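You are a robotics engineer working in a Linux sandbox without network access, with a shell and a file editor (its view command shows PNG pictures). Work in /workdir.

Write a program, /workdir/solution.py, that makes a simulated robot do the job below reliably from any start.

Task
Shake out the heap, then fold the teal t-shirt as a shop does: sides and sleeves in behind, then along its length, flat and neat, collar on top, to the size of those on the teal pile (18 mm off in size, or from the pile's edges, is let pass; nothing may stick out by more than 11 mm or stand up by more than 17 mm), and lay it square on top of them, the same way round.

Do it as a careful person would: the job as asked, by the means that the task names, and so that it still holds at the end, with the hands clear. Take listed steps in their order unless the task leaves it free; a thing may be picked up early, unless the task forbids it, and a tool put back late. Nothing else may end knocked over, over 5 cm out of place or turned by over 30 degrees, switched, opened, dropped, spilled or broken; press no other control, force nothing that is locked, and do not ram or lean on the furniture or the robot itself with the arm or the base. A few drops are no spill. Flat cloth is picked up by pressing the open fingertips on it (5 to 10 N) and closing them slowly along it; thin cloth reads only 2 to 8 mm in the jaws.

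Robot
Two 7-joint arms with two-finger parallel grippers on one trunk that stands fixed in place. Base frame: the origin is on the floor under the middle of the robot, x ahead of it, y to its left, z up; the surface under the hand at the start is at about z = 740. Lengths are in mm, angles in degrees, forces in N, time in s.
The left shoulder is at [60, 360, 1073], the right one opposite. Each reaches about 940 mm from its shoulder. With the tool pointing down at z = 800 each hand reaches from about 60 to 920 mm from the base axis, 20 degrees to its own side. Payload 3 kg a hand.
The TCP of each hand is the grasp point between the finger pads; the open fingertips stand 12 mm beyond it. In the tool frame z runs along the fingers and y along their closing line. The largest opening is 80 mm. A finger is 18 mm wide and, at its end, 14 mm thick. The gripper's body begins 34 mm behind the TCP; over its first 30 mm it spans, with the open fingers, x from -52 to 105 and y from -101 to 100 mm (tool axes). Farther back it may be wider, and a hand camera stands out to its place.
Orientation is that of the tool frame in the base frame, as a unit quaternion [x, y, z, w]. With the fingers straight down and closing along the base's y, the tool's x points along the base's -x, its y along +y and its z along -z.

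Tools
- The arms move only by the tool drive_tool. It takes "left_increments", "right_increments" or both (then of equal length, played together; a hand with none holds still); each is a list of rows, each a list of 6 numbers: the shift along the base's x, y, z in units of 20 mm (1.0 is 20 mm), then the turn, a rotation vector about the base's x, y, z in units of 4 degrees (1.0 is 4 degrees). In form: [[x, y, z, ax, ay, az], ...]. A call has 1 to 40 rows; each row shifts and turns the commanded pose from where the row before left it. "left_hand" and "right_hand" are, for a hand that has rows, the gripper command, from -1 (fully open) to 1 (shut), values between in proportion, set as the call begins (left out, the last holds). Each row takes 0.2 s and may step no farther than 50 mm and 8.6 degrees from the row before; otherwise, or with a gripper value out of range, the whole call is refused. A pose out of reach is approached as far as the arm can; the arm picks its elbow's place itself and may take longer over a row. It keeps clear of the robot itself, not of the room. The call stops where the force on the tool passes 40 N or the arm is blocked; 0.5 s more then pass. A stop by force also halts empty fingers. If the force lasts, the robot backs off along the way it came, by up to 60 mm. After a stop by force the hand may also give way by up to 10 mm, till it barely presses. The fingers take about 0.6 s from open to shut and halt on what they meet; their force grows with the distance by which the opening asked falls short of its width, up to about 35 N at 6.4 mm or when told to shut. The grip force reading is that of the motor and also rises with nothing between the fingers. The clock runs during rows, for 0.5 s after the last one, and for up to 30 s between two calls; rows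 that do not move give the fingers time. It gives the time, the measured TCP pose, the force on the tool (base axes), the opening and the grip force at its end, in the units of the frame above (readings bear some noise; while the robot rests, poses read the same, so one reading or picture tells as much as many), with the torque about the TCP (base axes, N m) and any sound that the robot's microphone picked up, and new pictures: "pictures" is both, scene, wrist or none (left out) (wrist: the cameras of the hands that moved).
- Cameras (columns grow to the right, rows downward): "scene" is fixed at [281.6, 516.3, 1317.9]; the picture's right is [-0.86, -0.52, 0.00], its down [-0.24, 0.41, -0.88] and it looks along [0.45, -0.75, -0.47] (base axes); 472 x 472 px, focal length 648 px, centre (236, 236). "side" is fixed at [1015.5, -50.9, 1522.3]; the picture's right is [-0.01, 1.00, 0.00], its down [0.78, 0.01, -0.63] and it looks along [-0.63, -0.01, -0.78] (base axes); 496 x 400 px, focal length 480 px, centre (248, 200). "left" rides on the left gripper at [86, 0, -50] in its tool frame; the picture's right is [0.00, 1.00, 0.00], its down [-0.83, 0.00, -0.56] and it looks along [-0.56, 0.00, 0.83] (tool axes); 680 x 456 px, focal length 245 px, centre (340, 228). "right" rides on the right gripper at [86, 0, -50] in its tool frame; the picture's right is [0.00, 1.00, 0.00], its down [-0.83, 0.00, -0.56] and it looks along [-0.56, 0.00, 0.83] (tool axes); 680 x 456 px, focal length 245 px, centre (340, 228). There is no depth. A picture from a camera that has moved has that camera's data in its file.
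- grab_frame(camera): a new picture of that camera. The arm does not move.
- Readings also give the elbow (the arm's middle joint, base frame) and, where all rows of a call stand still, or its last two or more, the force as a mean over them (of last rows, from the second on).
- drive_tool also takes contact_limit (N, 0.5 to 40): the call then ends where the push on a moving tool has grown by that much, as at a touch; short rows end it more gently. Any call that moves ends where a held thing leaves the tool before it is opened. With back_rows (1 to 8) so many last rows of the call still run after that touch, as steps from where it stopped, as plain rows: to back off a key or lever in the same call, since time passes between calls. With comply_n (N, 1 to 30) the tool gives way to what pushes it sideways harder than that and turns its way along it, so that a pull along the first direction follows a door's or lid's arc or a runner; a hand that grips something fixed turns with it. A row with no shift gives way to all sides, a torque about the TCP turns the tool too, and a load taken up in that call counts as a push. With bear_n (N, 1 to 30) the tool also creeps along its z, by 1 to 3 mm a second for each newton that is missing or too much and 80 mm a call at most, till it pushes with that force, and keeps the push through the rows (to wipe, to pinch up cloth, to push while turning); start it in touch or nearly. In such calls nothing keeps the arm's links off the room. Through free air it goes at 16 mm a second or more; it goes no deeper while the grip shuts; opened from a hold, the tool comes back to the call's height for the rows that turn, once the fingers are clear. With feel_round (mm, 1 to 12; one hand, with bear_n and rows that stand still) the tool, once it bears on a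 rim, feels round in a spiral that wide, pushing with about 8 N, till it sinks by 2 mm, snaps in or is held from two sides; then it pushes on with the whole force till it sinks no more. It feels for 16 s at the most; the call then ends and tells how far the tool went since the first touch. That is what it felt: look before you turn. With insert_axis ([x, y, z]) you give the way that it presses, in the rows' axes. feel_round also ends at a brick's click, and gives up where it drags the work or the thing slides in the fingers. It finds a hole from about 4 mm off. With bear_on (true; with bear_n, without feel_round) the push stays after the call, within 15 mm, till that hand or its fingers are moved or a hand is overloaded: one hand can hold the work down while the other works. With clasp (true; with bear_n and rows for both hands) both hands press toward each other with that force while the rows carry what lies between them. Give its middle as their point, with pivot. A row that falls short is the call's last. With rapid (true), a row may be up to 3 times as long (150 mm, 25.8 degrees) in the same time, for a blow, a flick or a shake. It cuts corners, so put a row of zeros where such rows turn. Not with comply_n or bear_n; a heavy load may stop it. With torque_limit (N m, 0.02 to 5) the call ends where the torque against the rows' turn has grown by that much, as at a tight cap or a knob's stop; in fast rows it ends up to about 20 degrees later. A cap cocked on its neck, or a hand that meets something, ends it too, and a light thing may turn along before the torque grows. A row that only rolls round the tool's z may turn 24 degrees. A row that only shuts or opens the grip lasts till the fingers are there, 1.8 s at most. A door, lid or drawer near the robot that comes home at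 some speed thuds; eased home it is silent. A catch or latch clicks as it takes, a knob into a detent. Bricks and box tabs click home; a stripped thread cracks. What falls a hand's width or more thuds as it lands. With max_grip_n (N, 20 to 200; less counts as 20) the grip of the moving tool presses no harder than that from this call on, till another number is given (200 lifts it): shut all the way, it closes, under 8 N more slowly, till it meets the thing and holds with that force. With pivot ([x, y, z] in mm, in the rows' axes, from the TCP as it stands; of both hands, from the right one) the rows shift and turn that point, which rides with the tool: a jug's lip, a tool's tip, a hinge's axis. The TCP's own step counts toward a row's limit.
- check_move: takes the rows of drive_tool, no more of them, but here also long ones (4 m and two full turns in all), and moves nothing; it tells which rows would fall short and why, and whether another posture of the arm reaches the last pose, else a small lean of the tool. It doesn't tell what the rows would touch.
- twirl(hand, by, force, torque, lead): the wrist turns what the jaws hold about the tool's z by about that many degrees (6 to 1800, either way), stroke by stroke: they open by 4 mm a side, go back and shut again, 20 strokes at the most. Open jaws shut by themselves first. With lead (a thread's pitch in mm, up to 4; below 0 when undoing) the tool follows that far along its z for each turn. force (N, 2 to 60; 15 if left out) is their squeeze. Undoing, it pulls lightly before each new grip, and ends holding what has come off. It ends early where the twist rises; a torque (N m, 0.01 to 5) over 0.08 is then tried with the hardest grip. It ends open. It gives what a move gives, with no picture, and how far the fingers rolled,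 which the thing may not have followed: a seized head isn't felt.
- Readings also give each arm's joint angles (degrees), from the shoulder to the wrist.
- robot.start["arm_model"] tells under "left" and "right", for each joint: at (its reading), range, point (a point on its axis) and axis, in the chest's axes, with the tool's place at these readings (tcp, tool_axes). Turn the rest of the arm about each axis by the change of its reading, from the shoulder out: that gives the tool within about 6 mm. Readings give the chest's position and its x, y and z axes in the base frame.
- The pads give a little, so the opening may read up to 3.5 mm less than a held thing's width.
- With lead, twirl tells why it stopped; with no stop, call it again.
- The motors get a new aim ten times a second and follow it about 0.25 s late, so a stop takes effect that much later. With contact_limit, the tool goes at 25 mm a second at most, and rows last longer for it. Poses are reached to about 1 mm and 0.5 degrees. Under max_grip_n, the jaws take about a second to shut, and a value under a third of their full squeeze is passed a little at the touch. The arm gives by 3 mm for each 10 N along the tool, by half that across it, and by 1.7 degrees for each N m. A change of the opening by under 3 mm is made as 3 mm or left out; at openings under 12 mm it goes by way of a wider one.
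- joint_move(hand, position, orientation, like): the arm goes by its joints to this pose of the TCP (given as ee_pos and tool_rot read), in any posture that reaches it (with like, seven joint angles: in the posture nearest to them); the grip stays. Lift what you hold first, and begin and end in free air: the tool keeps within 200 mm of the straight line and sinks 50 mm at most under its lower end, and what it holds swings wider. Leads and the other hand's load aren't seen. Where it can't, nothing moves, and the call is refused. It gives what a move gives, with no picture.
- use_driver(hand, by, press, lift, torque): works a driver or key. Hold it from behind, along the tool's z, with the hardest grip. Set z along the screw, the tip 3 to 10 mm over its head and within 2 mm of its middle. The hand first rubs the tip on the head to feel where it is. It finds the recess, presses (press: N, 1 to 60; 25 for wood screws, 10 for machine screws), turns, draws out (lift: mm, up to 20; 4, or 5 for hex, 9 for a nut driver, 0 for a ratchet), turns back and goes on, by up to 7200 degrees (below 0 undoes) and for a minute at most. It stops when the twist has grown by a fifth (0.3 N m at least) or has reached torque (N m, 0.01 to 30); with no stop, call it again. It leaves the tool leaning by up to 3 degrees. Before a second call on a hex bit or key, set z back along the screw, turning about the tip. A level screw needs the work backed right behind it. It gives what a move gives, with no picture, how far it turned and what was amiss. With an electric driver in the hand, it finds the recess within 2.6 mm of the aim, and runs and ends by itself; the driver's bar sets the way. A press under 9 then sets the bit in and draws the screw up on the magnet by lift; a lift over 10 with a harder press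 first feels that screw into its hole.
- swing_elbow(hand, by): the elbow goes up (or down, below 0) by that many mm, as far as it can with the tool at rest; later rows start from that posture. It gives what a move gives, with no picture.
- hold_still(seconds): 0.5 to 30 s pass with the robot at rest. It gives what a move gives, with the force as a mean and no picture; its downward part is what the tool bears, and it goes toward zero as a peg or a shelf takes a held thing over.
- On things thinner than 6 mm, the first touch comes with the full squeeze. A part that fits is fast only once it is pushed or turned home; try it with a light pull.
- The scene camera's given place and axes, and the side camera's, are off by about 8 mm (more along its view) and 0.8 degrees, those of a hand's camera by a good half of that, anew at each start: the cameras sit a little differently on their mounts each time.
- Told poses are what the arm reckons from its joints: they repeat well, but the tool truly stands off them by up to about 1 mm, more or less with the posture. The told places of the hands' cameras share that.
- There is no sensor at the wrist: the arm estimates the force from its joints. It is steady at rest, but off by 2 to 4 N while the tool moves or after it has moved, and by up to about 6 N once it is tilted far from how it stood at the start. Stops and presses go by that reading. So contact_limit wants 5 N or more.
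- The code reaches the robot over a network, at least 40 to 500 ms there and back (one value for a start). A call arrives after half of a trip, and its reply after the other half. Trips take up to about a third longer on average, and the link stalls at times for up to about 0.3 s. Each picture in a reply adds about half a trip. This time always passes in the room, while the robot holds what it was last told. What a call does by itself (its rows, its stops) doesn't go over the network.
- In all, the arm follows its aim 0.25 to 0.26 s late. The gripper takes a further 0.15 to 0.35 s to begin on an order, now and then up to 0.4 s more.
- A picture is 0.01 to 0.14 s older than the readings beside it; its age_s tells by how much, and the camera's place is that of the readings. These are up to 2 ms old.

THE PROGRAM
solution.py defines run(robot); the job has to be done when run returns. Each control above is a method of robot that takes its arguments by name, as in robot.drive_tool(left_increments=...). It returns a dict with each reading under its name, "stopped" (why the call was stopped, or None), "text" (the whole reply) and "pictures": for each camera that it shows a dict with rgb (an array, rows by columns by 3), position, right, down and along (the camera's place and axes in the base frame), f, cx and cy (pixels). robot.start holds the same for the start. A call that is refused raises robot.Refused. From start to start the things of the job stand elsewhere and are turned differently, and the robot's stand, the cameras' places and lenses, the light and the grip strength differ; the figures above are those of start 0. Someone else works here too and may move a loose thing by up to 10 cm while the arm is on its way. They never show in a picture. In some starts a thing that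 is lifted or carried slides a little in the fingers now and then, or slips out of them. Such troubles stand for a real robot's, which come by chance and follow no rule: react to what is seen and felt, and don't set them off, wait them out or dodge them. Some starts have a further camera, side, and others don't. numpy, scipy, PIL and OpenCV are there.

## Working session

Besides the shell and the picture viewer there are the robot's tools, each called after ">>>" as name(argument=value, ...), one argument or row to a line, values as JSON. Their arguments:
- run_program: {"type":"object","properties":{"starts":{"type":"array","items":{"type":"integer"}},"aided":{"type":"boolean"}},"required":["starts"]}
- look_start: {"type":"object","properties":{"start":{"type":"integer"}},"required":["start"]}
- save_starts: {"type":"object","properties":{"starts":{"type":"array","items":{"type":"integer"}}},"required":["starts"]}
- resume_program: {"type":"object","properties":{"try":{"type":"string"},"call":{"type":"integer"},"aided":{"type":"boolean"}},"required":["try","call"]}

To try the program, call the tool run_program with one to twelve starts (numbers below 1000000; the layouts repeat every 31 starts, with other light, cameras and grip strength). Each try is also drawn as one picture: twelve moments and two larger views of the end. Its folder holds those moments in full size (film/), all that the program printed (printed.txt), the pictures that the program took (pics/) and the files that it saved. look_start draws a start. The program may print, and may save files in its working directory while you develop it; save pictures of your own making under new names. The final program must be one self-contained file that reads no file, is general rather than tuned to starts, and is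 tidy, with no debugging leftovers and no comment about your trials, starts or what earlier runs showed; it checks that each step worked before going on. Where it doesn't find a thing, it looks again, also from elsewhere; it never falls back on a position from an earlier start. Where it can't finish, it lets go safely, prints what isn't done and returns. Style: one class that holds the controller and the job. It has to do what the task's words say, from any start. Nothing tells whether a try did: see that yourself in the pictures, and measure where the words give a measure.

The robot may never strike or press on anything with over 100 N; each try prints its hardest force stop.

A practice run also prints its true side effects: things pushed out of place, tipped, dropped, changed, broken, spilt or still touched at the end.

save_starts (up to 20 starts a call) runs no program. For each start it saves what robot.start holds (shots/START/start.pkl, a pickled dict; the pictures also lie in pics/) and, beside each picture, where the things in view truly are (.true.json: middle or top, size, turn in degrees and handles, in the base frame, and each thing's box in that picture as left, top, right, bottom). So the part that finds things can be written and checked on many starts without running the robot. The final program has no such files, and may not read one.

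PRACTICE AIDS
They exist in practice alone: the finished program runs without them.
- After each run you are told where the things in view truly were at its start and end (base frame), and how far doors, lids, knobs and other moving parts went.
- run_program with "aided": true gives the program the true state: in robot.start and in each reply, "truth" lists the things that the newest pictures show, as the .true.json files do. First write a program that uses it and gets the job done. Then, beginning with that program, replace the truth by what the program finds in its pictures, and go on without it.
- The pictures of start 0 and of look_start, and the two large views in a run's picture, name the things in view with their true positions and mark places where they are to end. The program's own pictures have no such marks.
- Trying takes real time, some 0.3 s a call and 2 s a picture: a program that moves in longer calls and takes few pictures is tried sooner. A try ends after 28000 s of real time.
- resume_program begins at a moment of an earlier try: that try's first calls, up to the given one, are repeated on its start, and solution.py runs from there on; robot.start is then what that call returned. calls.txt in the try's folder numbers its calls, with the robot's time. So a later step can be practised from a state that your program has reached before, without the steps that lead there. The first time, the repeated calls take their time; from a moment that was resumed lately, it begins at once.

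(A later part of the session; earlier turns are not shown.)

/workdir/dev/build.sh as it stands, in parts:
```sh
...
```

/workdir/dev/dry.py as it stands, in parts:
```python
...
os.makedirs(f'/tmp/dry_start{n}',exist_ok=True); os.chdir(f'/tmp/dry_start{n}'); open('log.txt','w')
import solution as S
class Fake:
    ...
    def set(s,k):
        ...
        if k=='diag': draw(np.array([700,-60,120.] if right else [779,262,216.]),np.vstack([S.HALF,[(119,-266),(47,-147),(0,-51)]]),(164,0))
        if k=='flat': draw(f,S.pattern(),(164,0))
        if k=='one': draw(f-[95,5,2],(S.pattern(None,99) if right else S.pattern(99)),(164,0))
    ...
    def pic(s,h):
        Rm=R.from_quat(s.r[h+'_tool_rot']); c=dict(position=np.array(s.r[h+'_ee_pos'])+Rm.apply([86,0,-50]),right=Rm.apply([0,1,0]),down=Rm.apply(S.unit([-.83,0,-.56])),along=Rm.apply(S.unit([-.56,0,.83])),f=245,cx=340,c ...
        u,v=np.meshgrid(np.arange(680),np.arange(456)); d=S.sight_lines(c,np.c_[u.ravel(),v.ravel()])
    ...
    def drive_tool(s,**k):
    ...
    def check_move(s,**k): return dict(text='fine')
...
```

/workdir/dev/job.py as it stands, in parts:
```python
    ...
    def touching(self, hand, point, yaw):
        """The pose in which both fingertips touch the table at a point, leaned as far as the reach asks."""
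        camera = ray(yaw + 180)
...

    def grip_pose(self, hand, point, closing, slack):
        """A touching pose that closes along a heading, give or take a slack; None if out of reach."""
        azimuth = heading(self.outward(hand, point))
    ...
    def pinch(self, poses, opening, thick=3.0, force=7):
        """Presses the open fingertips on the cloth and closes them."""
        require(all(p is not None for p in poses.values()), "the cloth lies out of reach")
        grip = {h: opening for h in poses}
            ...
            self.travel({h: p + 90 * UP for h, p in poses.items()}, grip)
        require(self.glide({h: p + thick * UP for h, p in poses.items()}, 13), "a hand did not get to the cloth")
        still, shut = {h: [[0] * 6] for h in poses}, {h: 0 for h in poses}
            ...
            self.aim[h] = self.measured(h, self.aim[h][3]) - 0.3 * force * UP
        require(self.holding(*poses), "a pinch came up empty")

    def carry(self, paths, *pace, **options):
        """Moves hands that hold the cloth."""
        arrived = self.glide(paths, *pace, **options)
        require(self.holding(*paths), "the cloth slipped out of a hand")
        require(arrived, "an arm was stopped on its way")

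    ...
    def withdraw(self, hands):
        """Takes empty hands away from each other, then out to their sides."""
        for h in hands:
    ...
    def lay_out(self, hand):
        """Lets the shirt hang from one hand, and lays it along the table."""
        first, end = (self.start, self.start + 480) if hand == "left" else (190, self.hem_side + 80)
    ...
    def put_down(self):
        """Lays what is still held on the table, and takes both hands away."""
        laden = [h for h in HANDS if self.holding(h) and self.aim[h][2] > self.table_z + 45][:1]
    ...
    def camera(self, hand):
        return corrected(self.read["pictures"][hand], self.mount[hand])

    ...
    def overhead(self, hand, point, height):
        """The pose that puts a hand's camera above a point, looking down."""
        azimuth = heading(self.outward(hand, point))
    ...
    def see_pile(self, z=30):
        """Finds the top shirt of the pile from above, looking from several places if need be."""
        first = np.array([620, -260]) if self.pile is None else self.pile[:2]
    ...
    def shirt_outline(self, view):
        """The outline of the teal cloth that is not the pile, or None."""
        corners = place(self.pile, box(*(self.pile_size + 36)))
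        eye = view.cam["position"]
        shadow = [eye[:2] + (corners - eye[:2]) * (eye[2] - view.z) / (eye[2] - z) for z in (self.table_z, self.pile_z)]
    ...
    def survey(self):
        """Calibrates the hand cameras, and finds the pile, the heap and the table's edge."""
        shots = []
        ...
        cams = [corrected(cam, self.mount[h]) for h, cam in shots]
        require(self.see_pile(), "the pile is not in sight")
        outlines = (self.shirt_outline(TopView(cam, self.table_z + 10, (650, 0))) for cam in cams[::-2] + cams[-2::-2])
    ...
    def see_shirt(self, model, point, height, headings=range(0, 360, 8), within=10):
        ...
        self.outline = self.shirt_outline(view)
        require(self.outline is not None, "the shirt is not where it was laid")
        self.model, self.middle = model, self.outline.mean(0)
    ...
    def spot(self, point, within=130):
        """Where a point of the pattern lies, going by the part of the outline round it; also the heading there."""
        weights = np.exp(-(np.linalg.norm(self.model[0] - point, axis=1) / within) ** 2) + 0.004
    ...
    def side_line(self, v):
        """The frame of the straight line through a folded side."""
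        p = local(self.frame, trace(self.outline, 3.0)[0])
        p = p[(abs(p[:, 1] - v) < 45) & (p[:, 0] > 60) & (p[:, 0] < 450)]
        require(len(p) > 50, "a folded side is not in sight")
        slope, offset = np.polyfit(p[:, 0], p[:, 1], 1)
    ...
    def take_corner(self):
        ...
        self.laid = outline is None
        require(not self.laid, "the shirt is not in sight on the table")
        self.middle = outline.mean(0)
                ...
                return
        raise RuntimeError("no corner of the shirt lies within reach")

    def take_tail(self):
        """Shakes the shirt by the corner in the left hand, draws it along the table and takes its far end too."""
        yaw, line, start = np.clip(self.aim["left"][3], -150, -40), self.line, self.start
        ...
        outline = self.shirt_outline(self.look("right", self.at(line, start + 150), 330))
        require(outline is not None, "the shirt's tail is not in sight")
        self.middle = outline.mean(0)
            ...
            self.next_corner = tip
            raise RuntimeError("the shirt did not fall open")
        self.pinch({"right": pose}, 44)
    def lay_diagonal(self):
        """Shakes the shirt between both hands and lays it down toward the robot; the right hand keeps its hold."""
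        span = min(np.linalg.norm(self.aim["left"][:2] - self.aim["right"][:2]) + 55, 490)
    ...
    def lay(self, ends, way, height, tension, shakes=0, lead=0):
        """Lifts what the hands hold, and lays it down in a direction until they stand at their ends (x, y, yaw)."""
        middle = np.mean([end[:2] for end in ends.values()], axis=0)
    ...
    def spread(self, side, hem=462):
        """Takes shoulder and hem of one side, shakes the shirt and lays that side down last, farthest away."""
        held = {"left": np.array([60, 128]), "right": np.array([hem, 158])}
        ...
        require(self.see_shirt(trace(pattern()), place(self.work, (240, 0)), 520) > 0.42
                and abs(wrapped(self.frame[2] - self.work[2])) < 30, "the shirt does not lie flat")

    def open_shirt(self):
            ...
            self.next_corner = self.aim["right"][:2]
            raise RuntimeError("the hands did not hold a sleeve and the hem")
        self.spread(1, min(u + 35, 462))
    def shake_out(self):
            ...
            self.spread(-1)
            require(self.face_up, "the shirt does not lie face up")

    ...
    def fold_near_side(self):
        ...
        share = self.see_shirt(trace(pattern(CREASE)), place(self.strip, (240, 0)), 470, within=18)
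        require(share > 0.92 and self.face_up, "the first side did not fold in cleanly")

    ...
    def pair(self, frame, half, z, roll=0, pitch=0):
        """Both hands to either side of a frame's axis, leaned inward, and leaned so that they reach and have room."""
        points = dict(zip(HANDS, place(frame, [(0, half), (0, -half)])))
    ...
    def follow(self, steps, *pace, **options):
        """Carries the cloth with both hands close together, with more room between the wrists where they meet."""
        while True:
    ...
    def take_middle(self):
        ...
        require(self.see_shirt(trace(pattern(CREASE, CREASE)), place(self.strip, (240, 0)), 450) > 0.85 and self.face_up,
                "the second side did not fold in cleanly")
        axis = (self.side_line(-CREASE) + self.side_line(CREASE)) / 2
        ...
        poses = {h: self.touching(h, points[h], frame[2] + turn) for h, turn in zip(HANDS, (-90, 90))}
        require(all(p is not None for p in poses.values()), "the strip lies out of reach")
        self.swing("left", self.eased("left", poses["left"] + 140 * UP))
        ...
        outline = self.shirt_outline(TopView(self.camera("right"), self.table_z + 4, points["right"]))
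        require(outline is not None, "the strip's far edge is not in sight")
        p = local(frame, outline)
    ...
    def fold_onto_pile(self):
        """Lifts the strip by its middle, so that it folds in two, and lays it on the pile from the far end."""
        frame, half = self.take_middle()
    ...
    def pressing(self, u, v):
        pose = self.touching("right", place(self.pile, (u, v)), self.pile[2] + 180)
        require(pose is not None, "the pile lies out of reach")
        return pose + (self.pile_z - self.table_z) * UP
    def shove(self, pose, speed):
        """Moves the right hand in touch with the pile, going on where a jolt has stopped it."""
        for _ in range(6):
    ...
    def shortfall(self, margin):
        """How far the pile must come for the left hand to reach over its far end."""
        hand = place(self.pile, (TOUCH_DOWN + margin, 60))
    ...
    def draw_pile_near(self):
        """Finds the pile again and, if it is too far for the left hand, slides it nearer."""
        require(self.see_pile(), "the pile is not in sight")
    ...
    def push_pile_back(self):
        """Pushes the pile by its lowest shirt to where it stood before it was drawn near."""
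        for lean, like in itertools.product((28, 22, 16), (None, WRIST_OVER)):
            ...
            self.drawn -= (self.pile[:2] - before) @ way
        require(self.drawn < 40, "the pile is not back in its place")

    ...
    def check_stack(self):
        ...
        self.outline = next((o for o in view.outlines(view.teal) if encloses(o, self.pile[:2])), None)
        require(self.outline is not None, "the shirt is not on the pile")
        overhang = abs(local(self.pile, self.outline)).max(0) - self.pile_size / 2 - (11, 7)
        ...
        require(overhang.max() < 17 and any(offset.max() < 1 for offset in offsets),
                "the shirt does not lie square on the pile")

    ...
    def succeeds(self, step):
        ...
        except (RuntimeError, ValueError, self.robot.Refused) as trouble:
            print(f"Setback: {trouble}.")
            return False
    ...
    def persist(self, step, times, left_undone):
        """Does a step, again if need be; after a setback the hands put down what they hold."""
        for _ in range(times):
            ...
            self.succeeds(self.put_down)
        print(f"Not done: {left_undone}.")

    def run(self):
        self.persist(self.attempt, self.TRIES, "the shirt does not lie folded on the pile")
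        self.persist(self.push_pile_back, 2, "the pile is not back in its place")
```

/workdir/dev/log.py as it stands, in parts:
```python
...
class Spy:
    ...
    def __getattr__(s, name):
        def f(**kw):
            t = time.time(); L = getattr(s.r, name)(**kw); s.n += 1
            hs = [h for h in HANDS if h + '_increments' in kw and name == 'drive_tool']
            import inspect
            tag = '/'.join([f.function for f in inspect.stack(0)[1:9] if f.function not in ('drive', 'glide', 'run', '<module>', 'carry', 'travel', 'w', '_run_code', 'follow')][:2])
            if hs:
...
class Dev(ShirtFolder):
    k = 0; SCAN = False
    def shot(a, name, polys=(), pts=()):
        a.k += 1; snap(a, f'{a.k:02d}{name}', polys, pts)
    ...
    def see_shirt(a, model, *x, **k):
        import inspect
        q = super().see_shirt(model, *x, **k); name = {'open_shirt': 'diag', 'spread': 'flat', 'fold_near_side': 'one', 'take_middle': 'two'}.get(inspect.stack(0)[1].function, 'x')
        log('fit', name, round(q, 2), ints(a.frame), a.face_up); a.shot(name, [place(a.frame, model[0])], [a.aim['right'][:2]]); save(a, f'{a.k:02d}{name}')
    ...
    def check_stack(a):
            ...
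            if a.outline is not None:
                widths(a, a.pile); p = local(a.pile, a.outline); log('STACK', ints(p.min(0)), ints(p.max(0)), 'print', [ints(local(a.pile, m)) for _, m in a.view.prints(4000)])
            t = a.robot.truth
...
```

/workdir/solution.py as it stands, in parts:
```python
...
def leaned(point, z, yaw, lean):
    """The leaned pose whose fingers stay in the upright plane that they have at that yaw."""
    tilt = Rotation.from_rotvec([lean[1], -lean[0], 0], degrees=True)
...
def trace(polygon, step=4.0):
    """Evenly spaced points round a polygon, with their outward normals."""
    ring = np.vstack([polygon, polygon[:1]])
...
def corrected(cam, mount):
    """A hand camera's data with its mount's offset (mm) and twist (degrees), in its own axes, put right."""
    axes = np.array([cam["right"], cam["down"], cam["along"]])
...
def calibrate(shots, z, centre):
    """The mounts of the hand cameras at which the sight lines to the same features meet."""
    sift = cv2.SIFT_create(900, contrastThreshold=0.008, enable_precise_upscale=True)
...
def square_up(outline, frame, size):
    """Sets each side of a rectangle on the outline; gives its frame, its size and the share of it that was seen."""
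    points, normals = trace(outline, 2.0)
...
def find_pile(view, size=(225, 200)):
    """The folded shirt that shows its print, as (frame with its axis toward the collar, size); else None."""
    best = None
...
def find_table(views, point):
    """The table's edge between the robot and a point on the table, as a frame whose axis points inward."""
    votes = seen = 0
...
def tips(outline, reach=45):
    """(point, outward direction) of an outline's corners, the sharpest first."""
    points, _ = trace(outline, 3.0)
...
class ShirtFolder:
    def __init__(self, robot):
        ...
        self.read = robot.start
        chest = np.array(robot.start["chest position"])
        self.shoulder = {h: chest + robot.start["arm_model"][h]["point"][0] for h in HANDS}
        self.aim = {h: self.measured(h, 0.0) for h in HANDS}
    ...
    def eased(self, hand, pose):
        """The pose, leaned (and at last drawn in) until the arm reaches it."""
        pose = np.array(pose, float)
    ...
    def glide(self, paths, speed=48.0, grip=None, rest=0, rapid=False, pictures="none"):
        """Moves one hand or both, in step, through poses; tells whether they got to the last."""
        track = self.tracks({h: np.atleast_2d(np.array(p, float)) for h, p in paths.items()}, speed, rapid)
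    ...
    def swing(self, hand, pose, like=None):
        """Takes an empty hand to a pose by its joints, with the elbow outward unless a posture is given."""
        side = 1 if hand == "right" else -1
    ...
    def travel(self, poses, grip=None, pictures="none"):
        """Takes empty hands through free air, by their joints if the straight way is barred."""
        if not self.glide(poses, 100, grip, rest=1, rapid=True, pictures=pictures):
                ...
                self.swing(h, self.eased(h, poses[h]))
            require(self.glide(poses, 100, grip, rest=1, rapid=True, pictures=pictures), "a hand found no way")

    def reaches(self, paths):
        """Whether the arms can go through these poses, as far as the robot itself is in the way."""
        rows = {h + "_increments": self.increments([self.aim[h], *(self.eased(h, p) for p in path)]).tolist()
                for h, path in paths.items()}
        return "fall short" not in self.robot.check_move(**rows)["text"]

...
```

View /tmp/m.png

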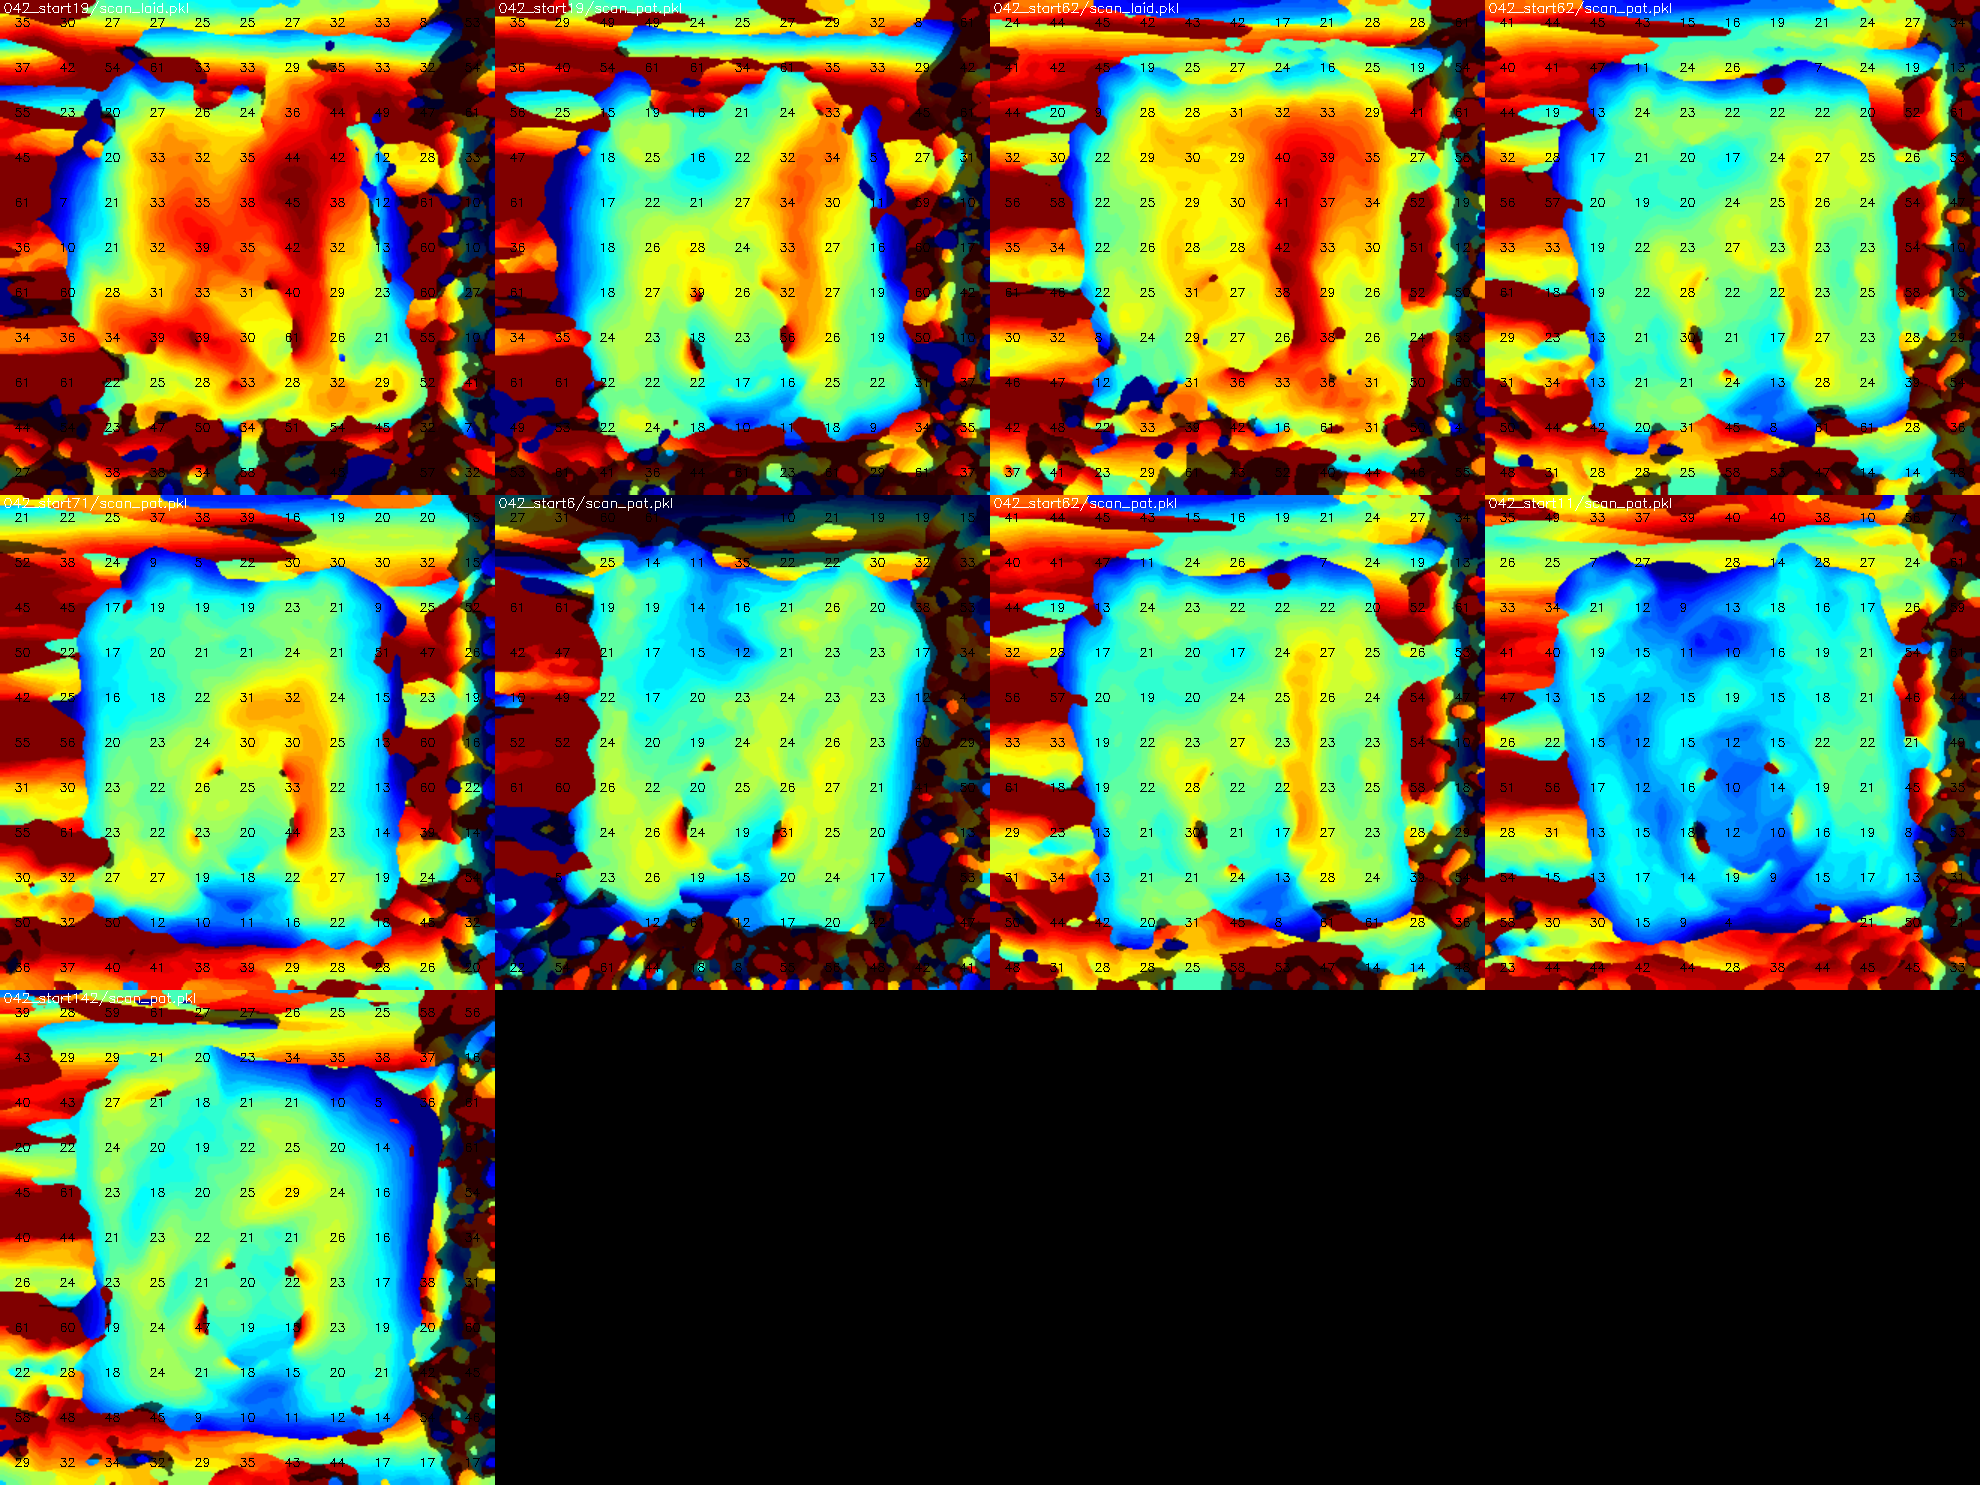

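```bash
cd /workdir; cp dev/job.py dev/job_043.py; cat > dev/main.py <<'E'
"""Shakes out a t-shirt, folds it as a shop does and lays it on the pile.

Each fold is made in the air: the hands pinch the cloth on the crease, lift it so that the rest hangs behind, and
lay it down again. All that is seen comes from the hand cameras, redrawn as seen from above.

A pose is (x, y, z, yaw, lean along x, lean along y); at yaw 0 the fingers close along the base's y.
A frame is (x, y, heading). In the shirt's pattern u runs from the collar to the hem and v across.
"""
import itertools
from types import SimpleNamespace

import cv2
import numpy as np
from scipy.optimize import least_squares
from scipy.spatial import cKDTree
from scipy.spatial.transform import Rotation

HANDS = ("left", "right")
DOWN = Rotation.from_quat([0, 1, 0, 0])
UP = np.array([0, 0, 1, 0, 0, 0])
WRIST_OVER = [-35, 30, 25, 138, -125, 10, -65]  # a posture that can point outward close to the trunk
TABLE = 740.0
PILE_TOP = TABLE + 41
HALF = np.array([(13, 0), (9, 28), (0, 51), (13, 64), (47, 147), (119, 266), (214, 210), (202, 169),
                 (478, 170)], float)  # half of the open shirt's outline: collar, shoulder, sleeve, side, hem
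LENGTH = HALF[-1, 0]
CREASE = 99  # from the shirt's middle line to where its sides are folded in
INSET = 18  # from the strip's edges to the pinches that fold it along its length
FAR_END = 122  # from the pile's middle to its collar end
PATS = ((55, 24), (55, -24), (80, 0), (28, 0), (0, -24), (0, 24), (-28, 0), (-55, 24), (-55, -24), (-103, -24),
        (-103, 24))
TRIES = 14


# ---- geometry ----

def require(condition, trouble):
    if not condition:
        raise RuntimeError(trouble)


def unit(v):
    return np.asarray(v, float) / max(np.linalg.norm(v), 1e-9)


def heading(v):
    return np.degrees(np.arctan2(v[1], v[0]))


def wrapped(degrees):
    return (degrees + 180) % 360 - 180


def ray(degrees):
    return np.array([np.cos(np.radians(degrees)), np.sin(np.radians(degrees))])


def across(v):
    return np.array([-v[1], v[0]])


def rotation(pose):
    lean = Rotation.from_rotvec([pose[5], -pose[4], 0], degrees=True)
    return lean * Rotation.from_euler("z", pose[3], degrees=True) * DOWN


def leaned(point, z, yaw, lean):
    """The leaned pose whose fingers stay in the upright plane that they have at that yaw."""
    tilt = Rotation.from_rotvec([lean[1], -lean[0], 0], degrees=True)
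    ridge = tilt.inv().apply(np.cross(np.r_[across(ray(yaw)), 0], tilt.apply([0, 0, 1])))
    return np.r_[point, z, yaw + wrapped(heading(ridge) - yaw), lean]


def increments(track):
    """The rows of drive_tool that lead through these poses."""
    track = np.array(track)
    turns = Rotation.concatenate([rotation(p) for p in track])
    return np.c_[np.diff(track[:, :3], axis=0) / 20, (turns[1:] * turns[:-1].inv()).as_rotvec(degrees=True) / 4]


def place(frame, points):
    """Points given in a frame, in the base's axes."""
    axis = ray(frame[2])
    return np.asarray(points, float) @ np.array([axis, across(axis)]) + frame[:2]


def local(frame, points):
    """Points given in the base's axes, in a frame."""
    axis = ray(frame[2])
    return (np.asarray(points, float) - frame[:2]) @ np.array([axis, across(axis)]).T


def encloses(outline, point):
    return cv2.pointPolygonTest(outline.astype("f4"), tuple(float(c) for c in point), False) > 0


def box(length, width):
    return np.array([(1, 1), (-1, 1), (-1, -1), (1, -1)]) * [length / 2, width / 2]


def trace(polygon, step=4.0):
    """Evenly spaced points round a polygon, with their outward normals."""
    ring = np.vstack([polygon, polygon[:1]])
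    way = np.r_[0, np.cumsum(np.linalg.norm(np.diff(ring, axis=0), axis=1))]
    at = np.linspace(0, way[-1], max(int(way[-1] / step), 8), endpoint=False)
    points = np.c_[np.interp(at, way, ring[:, 0]), np.interp(at, way, ring[:, 1])]
    along = np.roll(points, -1, 0) - np.roll(points, 1, 0)
    along /= np.linalg.norm(along, axis=1, keepdims=True) + 1e-9
    turn = np.sign(cv2.contourArea(points.astype("f4"), oriented=True))
    return points, turn * np.c_[along[:, 1], -along[:, 0]]


def pattern(folded=0):
    """The traced outline of the shirt with so many of its sides folded in, the one of negative v first."""
    narrow = np.vstack([HALF[:4], (np.interp(CREASE, HALF[3:5, 1], HALF[3:5, 0]), CREASE), (LENGTH, CREASE)])
    far, near = (narrow if folded > k else HALF for k in (1, 0))
    return trace(np.vstack([far, near[:0:-1] * [1, -1]]))


def sleeve(side):
    """The stretch of the open shirt's outline round one sleeve."""
    points, normals = pattern()
    near = np.linalg.norm(points - (120, 180 * side), axis=1) < 125
    return points[near], normals[near]


# ---- pictures ----

def project(cam, points):
    d = np.asarray(points, float) - cam["position"]
    depth = np.maximum(d @ cam["along"], 1e-3)
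    return np.stack([cam["cx"] + cam["f"] * (d @ cam["right"]) / depth,
                     cam["cy"] + cam["f"] * (d @ cam["down"]) / depth], -1) - 0.5


def sight_lines(cam, pixels):
    p = np.asarray(pixels, float) + 0.5
    rays = (cam["along"] + np.outer((p[:, 0] - cam["cx"]) / cam["f"], cam["right"])
            + np.outer((p[:, 1] - cam["cy"]) / cam["f"], cam["down"]))
    return rays / np.linalg.norm(rays, axis=1, keepdims=True)


def corrected(cam, mount):
    """A hand camera's data with its mount's offset (mm) and twist (degrees), in its own axes, put right."""
    axes = np.array([cam["right"], cam["down"], cam["along"]])
    right, down, along = Rotation.from_rotvec(mount[3:6], degrees=True).as_matrix().T @ axes
    return dict(cam, position=cam["position"] + mount[:3] @ axes, right=right, down=down, along=along)


def top_view(cam, z, centre, half=520, step=1.5):
    """A picture redrawn as seen from straight above on a level plane, with masks of what is seen and what is teal."""
    origin, steps = np.asarray(centre, float) - half, step * np.arange(int(2 * half / step))
    x, y = np.meshgrid(origin[0] + steps, origin[1] + steps)
    uv = np.clip(project(cam, np.stack([x, y, np.full_like(x, z)], -1)), -9, 9999).astype("f4")
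    rgb = cv2.remap(cam["rgb"].astype("f4"), uv[..., 0], uv[..., 1], cv2.INTER_LINEAR)
    seen = (uv.min(-1) > 1) & (uv < np.array(cam["rgb"].shape[1::-1]) - 2).all(-1)
    r, g, b = cv2.split(cv2.GaussianBlur(rgb, (0, 0), 1.0))
    cold = (g + b) / 2
    teal = ((cold - r > 0.08 * (cold + r) + 2) & (g > 1.1 * r) & seen).astype("u1")
    teal = cv2.morphologyEx(teal, cv2.MORPH_OPEN, np.ones((3, 3), "u1"))
    return SimpleNamespace(cam=cam, z=z, origin=origin, step=step, rgb=rgb, seen=seen, teal=teal)


def cells(view, points):
    return np.round((np.asarray(points) - view.origin) / view.step).astype("i4")


def outlines(view, mask, least=4000):
    """The outlines of a mask's patches of at least that area, the largest first."""
    found = cv2.findContours(mask, cv2.RETR_EXTERNAL, cv2.CHAIN_APPROX_NONE)[0]
    found = sorted((c for c in found if cv2.contourArea(c) * view.step ** 2 > least), key=cv2.contourArea)
    return [c[:, 0] * view.step + view.origin for c in found[::-1]]


def prints(view, least=300):
    """The middles of the light patches that teal cloth surrounds."""
    found, tree = cv2.findContours(view.teal, cv2.RETR_CCOMP, cv2.CHAIN_APPROX_NONE)
    middles = []
    for contour, link in zip(found, tree[0] if found else []):
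        m = cv2.moments(contour)
        if link[3] >= 0 and m["m00"] * view.step ** 2 > least:
            red, _, blue = np.median(view.rgb[cv2.fillPoly(np.zeros_like(view.teal), [contour], 1) > 0], axis=0)
            if blue > 0.74 * red and red > 1.3 * np.median(view.rgb[view.teal > 0][:, 0]):
                middles.append(np.array([m["m10"], m["m01"]]) / m["m00"] * view.step + view.origin)
    return middles


def calibrate(shots, centre):
    """The mounts of the hand cameras at which the sight lines to the same features meet."""
    sift = cv2.SIFT_create(900, contrastThreshold=0.008, enable_precise_upscale=True)
    marks = []
    for _, cam in shots:
        view = top_view(cam, TABLE + 20, centre, 450, 1.6)
        grey = np.clip(view.rgb.mean(2), 0, 255).astype("u1")
        keys, codes = sift.detectAndCompute(grey, cv2.erode(view.seen.astype("u1"), np.ones((15, 15), "u1")))
        at = np.array([k.pt for k in keys]).reshape(-1, 2) * view.step + view.origin
        marks.append(SimpleNamespace(at=at, pixels=project(cam, np.c_[at, np.full(len(at), view.z)]), codes=codes))
    pairs = []
    for (j, b), (i, a) in itertools.combinations(enumerate(marks), 2):
        if min(len(a.at), len(b.at)) > 1:
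            good = np.array([(m.queryIdx, m.trainIdx) for m, n in cv2.BFMatcher().knnMatch(a.codes, b.codes, 2)
                             if m.distance < 0.8 * n.distance], int).reshape(-1, 2)
            good = good[np.linalg.norm(a.at[good[:, 0]] - b.at[good[:, 1]], axis=1) < 45]
            pairs.append((i, j, a.pixels[good[:, 0]], b.pixels[good[:, 1]]))

    def misses(mounts):
        cams = [corrected(cam, mounts.reshape(2, -1)[HANDS.index(hand)]) for hand, cam in shots]
        gaps = [mounts / np.tile([5, 5, 5, 0.5, 0.5, 0.5], 2)]
        for i, j, first, second in pairs:
            normal = np.cross(sight_lines(cams[i], first), sight_lines(cams[j], second))
            base = cams[i]["position"] - cams[j]["position"]
            gaps.append(normal @ base / (np.linalg.norm(normal, axis=1) + 0.03))
        return np.concatenate(gaps)

    x = np.zeros(12)
    for scale in (5.0, 1.0):
        x = least_squares(misses, x, loss="cauchy", f_scale=scale, max_nfev=15).x
    return dict(zip(HANDS, x.reshape(2, -1)))


# ---- shapes ----

def settle(model, outline, frame, reaches=(25, 15, 10, 7, 7), weights=1):
    """Slides a traced model onto a seen outline; gives the frame and each model point's miss."""
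    points, normals = model
    seen, seen_normals = trace(outline, 3.0)
    seen_normals = sum(np.roll(seen_normals, k, 0) for k in (-1, 0, 1)) / 3
    tree = cKDTree(np.c_[seen, 14 * seen_normals])
    frame = np.array(frame, float)
    for reach in (*reaches, None):
        p, n = place(frame, points), place(np.r_[0, 0, frame[2]], normals)
        miss, nearest = tree.query(np.c_[p, 14 * n])
        if reach is None:
            return frame, miss
        w = weights / (1 + (miss / reach) ** 4)
        arm = p - frame[:2]
        jacobian = np.c_[n, np.radians(arm[:, 0] * n[:, 1] - arm[:, 1] * n[:, 0])]
        gap = ((seen[nearest] - p) * n).sum(1)
        frame += np.linalg.solve(jacobian.T @ (jacobian * w[:, None]) + 0.05 * np.eye(3), jacobian.T @ (w * gap))


def closest(fits):
    return max(fits, key=lambda fit: np.sum(1 / (1 + (fit[1] / 10) ** 4)))


def match(model, outline, headings=range(0, 360, 8)):
    """The frame at which most of a traced model lies on a seen outline, with each point's miss."""
    size, cell = 192, 6.0
    middle = model[0].mean(0)
    seen, seen_normals = trace(outline)
    origin = seen.mean(0) - cell * size / 2

    def field(points, normals):
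        grid = np.zeros((size, size), complex)
        at = np.round(points / cell).astype(int) % size
        np.add.at(grid, (at[:, 0], at[:, 1]), normals[:, 0] + 1j * normals[:, 1])
        return np.fft.fft2(grid)

    k = np.fft.fftfreq(size)
    target = field(seen - origin, seen_normals) * np.exp(-2 * (np.pi * 1.5) ** 2 * (k[:, None] ** 2 + k ** 2))
    guesses = []
    for angle in headings:
        turn = np.r_[0, 0, angle]
        score = np.fft.ifft2(target * field(place(turn, model[0] - middle), place(turn, model[1])).conj()).real
        best = np.unravel_index(score.argmax(), score.shape)
        guesses.append((score.max(), np.r_[origin + cell * np.array(best) - place(turn, middle), angle]))
    return closest(settle(model, outline, frame) for _, frame in sorted(guesses, key=lambda g: -g[0])[:5])


def square_up(outline, frame, size):
    """Sets each side of a rectangle on the outline; gives its frame, its size and the share of it that was seen."""
    points, normals = trace(outline, 2.0)
    frame, size = np.array(frame, float), np.array(size, float)
    for reach in (30, 18, 10, 8):
        p, n = local(frame, points), local(np.r_[0, 0, frame[2]], normals)
        sides, turns, weights, share = np.array([size / 2, -size / 2]).T, [], [], []
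        for axis, (k, sign) in itertools.product((0, 1), enumerate((1, -1))):
            near = ((abs(p[:, axis] - sides[axis, k]) < reach) & (sign * n[:, axis] > 0.6)
                    & (abs(p[:, 1 - axis]) < 0.45 * size[1 - axis]))
            share.append(min(near.sum() * 2.0 / (0.9 * size[1 - axis]), 1))
            if near.sum() > 15:
                slope, sides[axis, k] = np.polyfit(p[near, 1 - axis], p[near, axis], 1)
                turns.append(slope if axis else -slope)
                weights.append(p[near, 1 - axis].var() * near.sum())
        turn = np.average(turns, weights=weights) if turns else 0.0
        frame = np.r_[place(frame, sides.mean(1)), frame[2] + np.degrees(turn)]
        size = sides[:, 0] - sides[:, 1]
    return frame, size, float(np.mean(share))


def find_pile(view):
    """The folded shirt that shows its print, as (frame with its axis toward the collar, size); else None."""
    size, to_middle, found = (225, 200), 39, []
    model = trace(box(*size))
    for middle, outline in itertools.product(prints(view, 4000), outlines(view, view.teal)):
        if encloses(outline, middle):
            frame, _ = closest(settle(model, outline, np.r_[middle + to_middle * ray(a), a]) for a in range(0, 360, 15))
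            found.append(min((square_up(outline, frame + [0, 0, a], size) for a in (0, 90, 180, 270)),
                             key=lambda f: np.linalg.norm(local(f[0], middle) + [to_middle, 0]) - 30 * f[2]))
    frame, size, share = max(found, key=lambda f: f[2], default=(None, None, 0))
    return (np.r_[frame[:2], wrapped(frame[2])], size) if share > 0.8 else None


def find_table(views, point):
    """The table's edge between the robot and a point on the table, as a frame whose axis points inward."""
    votes = seen = 0
    for view in views:
        r, _, b = cv2.split(cv2.blur(view.rgb, (3, 3)) + 1)
        warmth = np.log(r / b) + 0.15 * np.log(r)
        cloth = cv2.dilate(view.teal, np.ones((7, 7), "u1")) > 0
        near = cv2.circle(np.zeros_like(view.teal), tuple(cells(view, point)), int(190 / view.step), 1, -1) > 0
        wood = np.percentile(warmth[near & view.seen & ~cloth], 65)
        votes = votes + (((warmth > wood - 0.2) | cloth) & view.seen)
        seen = seen + view.seen
    top = cv2.morphologyEx((votes > 0.5 * seen).astype("u1"), cv2.MORPH_OPEN, np.ones((9, 9), "u1"))
    found = outlines(views[0], top)
    require(found, "the table is not in sight")
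    points, lines = trace(found[0])[0], []
    for angle in np.arange(-80, 80, 0.5):
        depth = points @ ray(angle)
        facing = (depth < np.asarray(point) @ ray(angle)) & (np.linalg.norm(points - point, axis=1) < 600)
        counts, bins = np.histogram(depth[facing], np.arange(-200, 1000, 3.0))
        counts = np.convolve(counts, [1, 2, 1], "same")
        lines.append((counts.max(), np.r_[(bins[counts.argmax()] + 1.5) * ray(angle), angle]))
    return max(lines, key=lambda line: line[0])[1]


def tips(outline):
    """(point, outward direction) of an outline's corners, the sharpest first."""
    points, _ = trace(outline, 3.0)
    found, kept = [], []
    for i in set(cv2.convexHull(points.astype("f4"), returnPoints=False)[:, 0]):
        a, b = (unit(points[(i + k) % len(points)] - points[i]) for k in (-15, 15))
        found.append((a @ b, points[i], -unit(a + b)))
    for _, tip, way in sorted(found, key=lambda t: -t[0]):
        if all(np.linalg.norm(tip - other) > 40 for other, _ in kept):
            kept.append((tip, way))
    return kept


class ShirtFolder:
    def __init__(self, robot):
        self.robot = robot
        self.read = robot.start
        chest = np.array(robot.start["chest position"])
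        self.shoulder = {h: chest + robot.start["arm_model"][h]["point"][0] for h in HANDS}
        self.aim = {h: self.measured(h, 0.0) for h in HANDS}
        self.mount = {h: np.zeros(6) for h in HANDS}
        self.pile = self.pile_size = self.edge = None
        self.near = self.depth = self.line = self.start = self.hem_side = self.work = self.strip = None
        self.middle = self.outline = self.model = self.frame = self.next_corner = None
        self.face_up = self.laid = False
        self.missed = np.zeros(2)
        self.regrips = self.drawn = self.room = self.aside = 0

    # ---- the arms ----

    def measured(self, hand, near_yaw):
        turn = Rotation.from_quat(self.read[hand + "_tool_rot"])
        z = turn.apply([0, 0, 1])
        pose = np.r_[self.read[hand + "_ee_pos"], 0, unit(z[:2]) * np.degrees(np.arccos(np.clip(-z[2], -1, 1)))]
        yaw = (rotation(pose).inv() * turn).as_rotvec(degrees=True)[2]
        pose[3] = near_yaw + wrapped(-yaw - near_yaw)
        return pose

    def moved(self, hand, dz):
        return self.aim[hand] + dz * UP

    def stretch(self, hand, pose):
        """How far the wrist is from the shoulder; the arm spans from 235 to 713."""
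        lean = np.radians(np.linalg.norm(pose[4:]))
        z = np.r_[np.sin(lean) * unit(pose[4:]), -np.cos(lean)]
        to = pose[:3] - 207 * z - self.shoulder[hand]
        return np.hypot(to @ z, np.linalg.norm(to - (to @ z) * z) - 88)

    def outward(self, hand, point):
        return unit(np.asarray(point[:2]) - self.shoulder[hand][:2])

    def eased(self, hand, pose):
        """The pose, leaned (and at last drawn in) until the arm reaches it."""
        pose = np.array(pose, float)
        pose[2] = max(pose[2], TABLE + 10)
        out = self.outward(hand, pose)
        side = 1 if hand == "right" else -1
        pose[3] = heading(out) + side * np.clip(side * (pose[3] - heading(out)), -108, 198)
        while self.stretch(hand, pose) < 235 and pose[4:] @ out > -30:
            pose[4:] -= 0.5 * out
        while self.stretch(hand, pose) > 713:
            if pose[4:] @ out < 60:
                pose[4:] += 0.25 * out
            else:
                pose[:2] -= 2 * out
        return pose

    def drive(self, rows, grip=None, **options):
        """One call of drive_tool; grip gives openings in mm."""
        arguments = {h + "_increments": r for h, r in rows.items()}
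        arguments.update({h + "_hand": float(np.clip(1 - w / 40, -1, 1)) for h, w in (grip or {}).items()})
        self.read = self.robot.drive_tool(**arguments, **options)
        return self.read

    def leg(self, hand, start, end, count):
        """So many poses that the arm reaches, from one pose straight to another."""
        poses = [self.eased(hand, start + (end - start) * i / count) for i in range(count + 1)]
        return [p + (start - poses[0]) * (1 - i / count) for i, p in enumerate(poses)]

    def tracks(self, paths, speed, rapid):
        """Cuts the hands' paths into equally many rows, each within a row's limits; speed is in mm a row."""
        track = {h: [self.aim[h]] for h in paths}
        for k, step in enumerate(np.broadcast_to(speed, len(next(iter(paths.values()))))):
            ends = {h: (track[h][-1], self.eased(h, path[k])) for h, path in paths.items()}
            count = max(1, *(int(np.ceil(np.linalg.norm((b - a)[:3]) / step - 1e-6)) for a, b in ends.values()))
            while True:
                legs = {h: self.leg(h, *ends[h], count) for h in paths}
                rows = np.vstack([increments(poses) for poses in legs.values()])
                excess = max(np.linalg.norm(rows[:, 3:], axis=1).max() * 4 / 8.4,
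                             np.linalg.norm(rows[:, :3], axis=1).max() * 20 / 49.8) / (3 if rapid else 1)
                if excess <= 1:
                    break
                count = max(count + 1, int(count * min(excess, 2)))
            for h in paths:
                track[h] += legs[h][1:]
        return track

    def glide(self, paths, speed=48.0, grip=None, rest=0, rapid=False, pictures="none"):
        """Moves one hand or both, in step, through poses; tells whether they got to the last."""
        track = self.tracks({h: np.atleast_2d(np.array(p, float)) for h, p in paths.items()}, speed, rapid)
        track = {h: t + t[-1:] * rest for h, t in track.items()}
        total = len(next(iter(track.values()))) - 1
        for first in range(0, total, 40):
            part = {h: t[first:first + 41] for h, t in track.items()}
            reply = self.drive({h: increments(t).tolist() for h, t in part.items()}, grip,
                               rapid=rapid, pictures=pictures if first + 40 >= total else "none")
            cut = bool(reply["stopped"]) or "out of reach" in reply["text"]
            for h, poses in part.items():
                gaps = np.linalg.norm(np.array(poses)[:, :3] - reply[h + "_ee_pos"], axis=1)
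                now = self.measured(h, poses[gaps.argmin() if cut else -1][3])
                self.aim[h] = now if cut or gaps[-1] > 25 else poses[-1]
            if cut:
                break
        return all(np.linalg.norm(self.aim[h] - t[-1]) < 12 for h, t in track.items())

    def swing(self, hand, pose, like=None):
        """Takes an empty hand to a pose by its joints, with the elbow outward unless a posture is given."""
        side = 1 if hand == "right" else -1
        self.read = self.robot.joint_move(hand=hand, position=pose[:3].tolist(),
                                          orientation=rotation(pose).as_quat().tolist(),
                                          like=like or [-40, 5, 40, 130, 0, 50, float(-side * pose[3])])
        self.aim[hand] = self.measured(hand, pose[3])

    def travel(self, poses, grip=None, pictures="none"):
        """Takes empty hands through free air, by their joints if the straight way is barred."""
        if not self.glide(poses, 100, grip, rest=1, rapid=True, pictures=pictures):
            for h in sorted(poses, key=lambda h: -abs(poses[h][1])):
                self.swing(h, self.eased(h, poses[h]))
            require(self.glide(poses, 100, grip, rest=1, rapid=True, pictures=pictures), "a hand found no way")

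    def reaches(self, paths):
        """Whether the arms can go through these poses, as far as the robot itself is in the way."""
        rows = {h + "_increments": increments([self.aim[h], *(self.eased(h, p) for p in path)]).tolist()
                for h, path in paths.items()}
        return "fall short" not in self.robot.check_move(**rows)["text"]

    @staticmethod
    def park(hand):
        side = 1 if hand == "left" else -1
        return np.array([500, side * 400, TABLE + 280, -side * 130, 0, 0], float)

    def withdraw(self, hands):
        """Takes empty hands away from each other, then out to their sides."""
        for h in hands:
            apart = (self.aim[h] - self.aim[HANDS[h == "left"]])[:2]
            if np.linalg.norm(apart) < 280:
                self.glide({h: self.aim[h] + np.r_[70 * unit(apart), 40, 0, 0, 0]}, 30)
        for h in sorted(hands, reverse=True):
            self.swing(h, self.park(h))

    # ---- hands on cloth ----

    def touching(self, hand, point, yaw):
        """The pose in which both fingertips touch the table at a point, leaned as far as the reach asks."""
        camera = ray(yaw + 180)
        out = camera @ self.outward(hand, point)
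        way = np.sign(out) * camera
        for lean in range(int(min(32 if out > 0 else 15, 7 + 30 * abs(out))) + 1):
            cos, sin = ray(lean)
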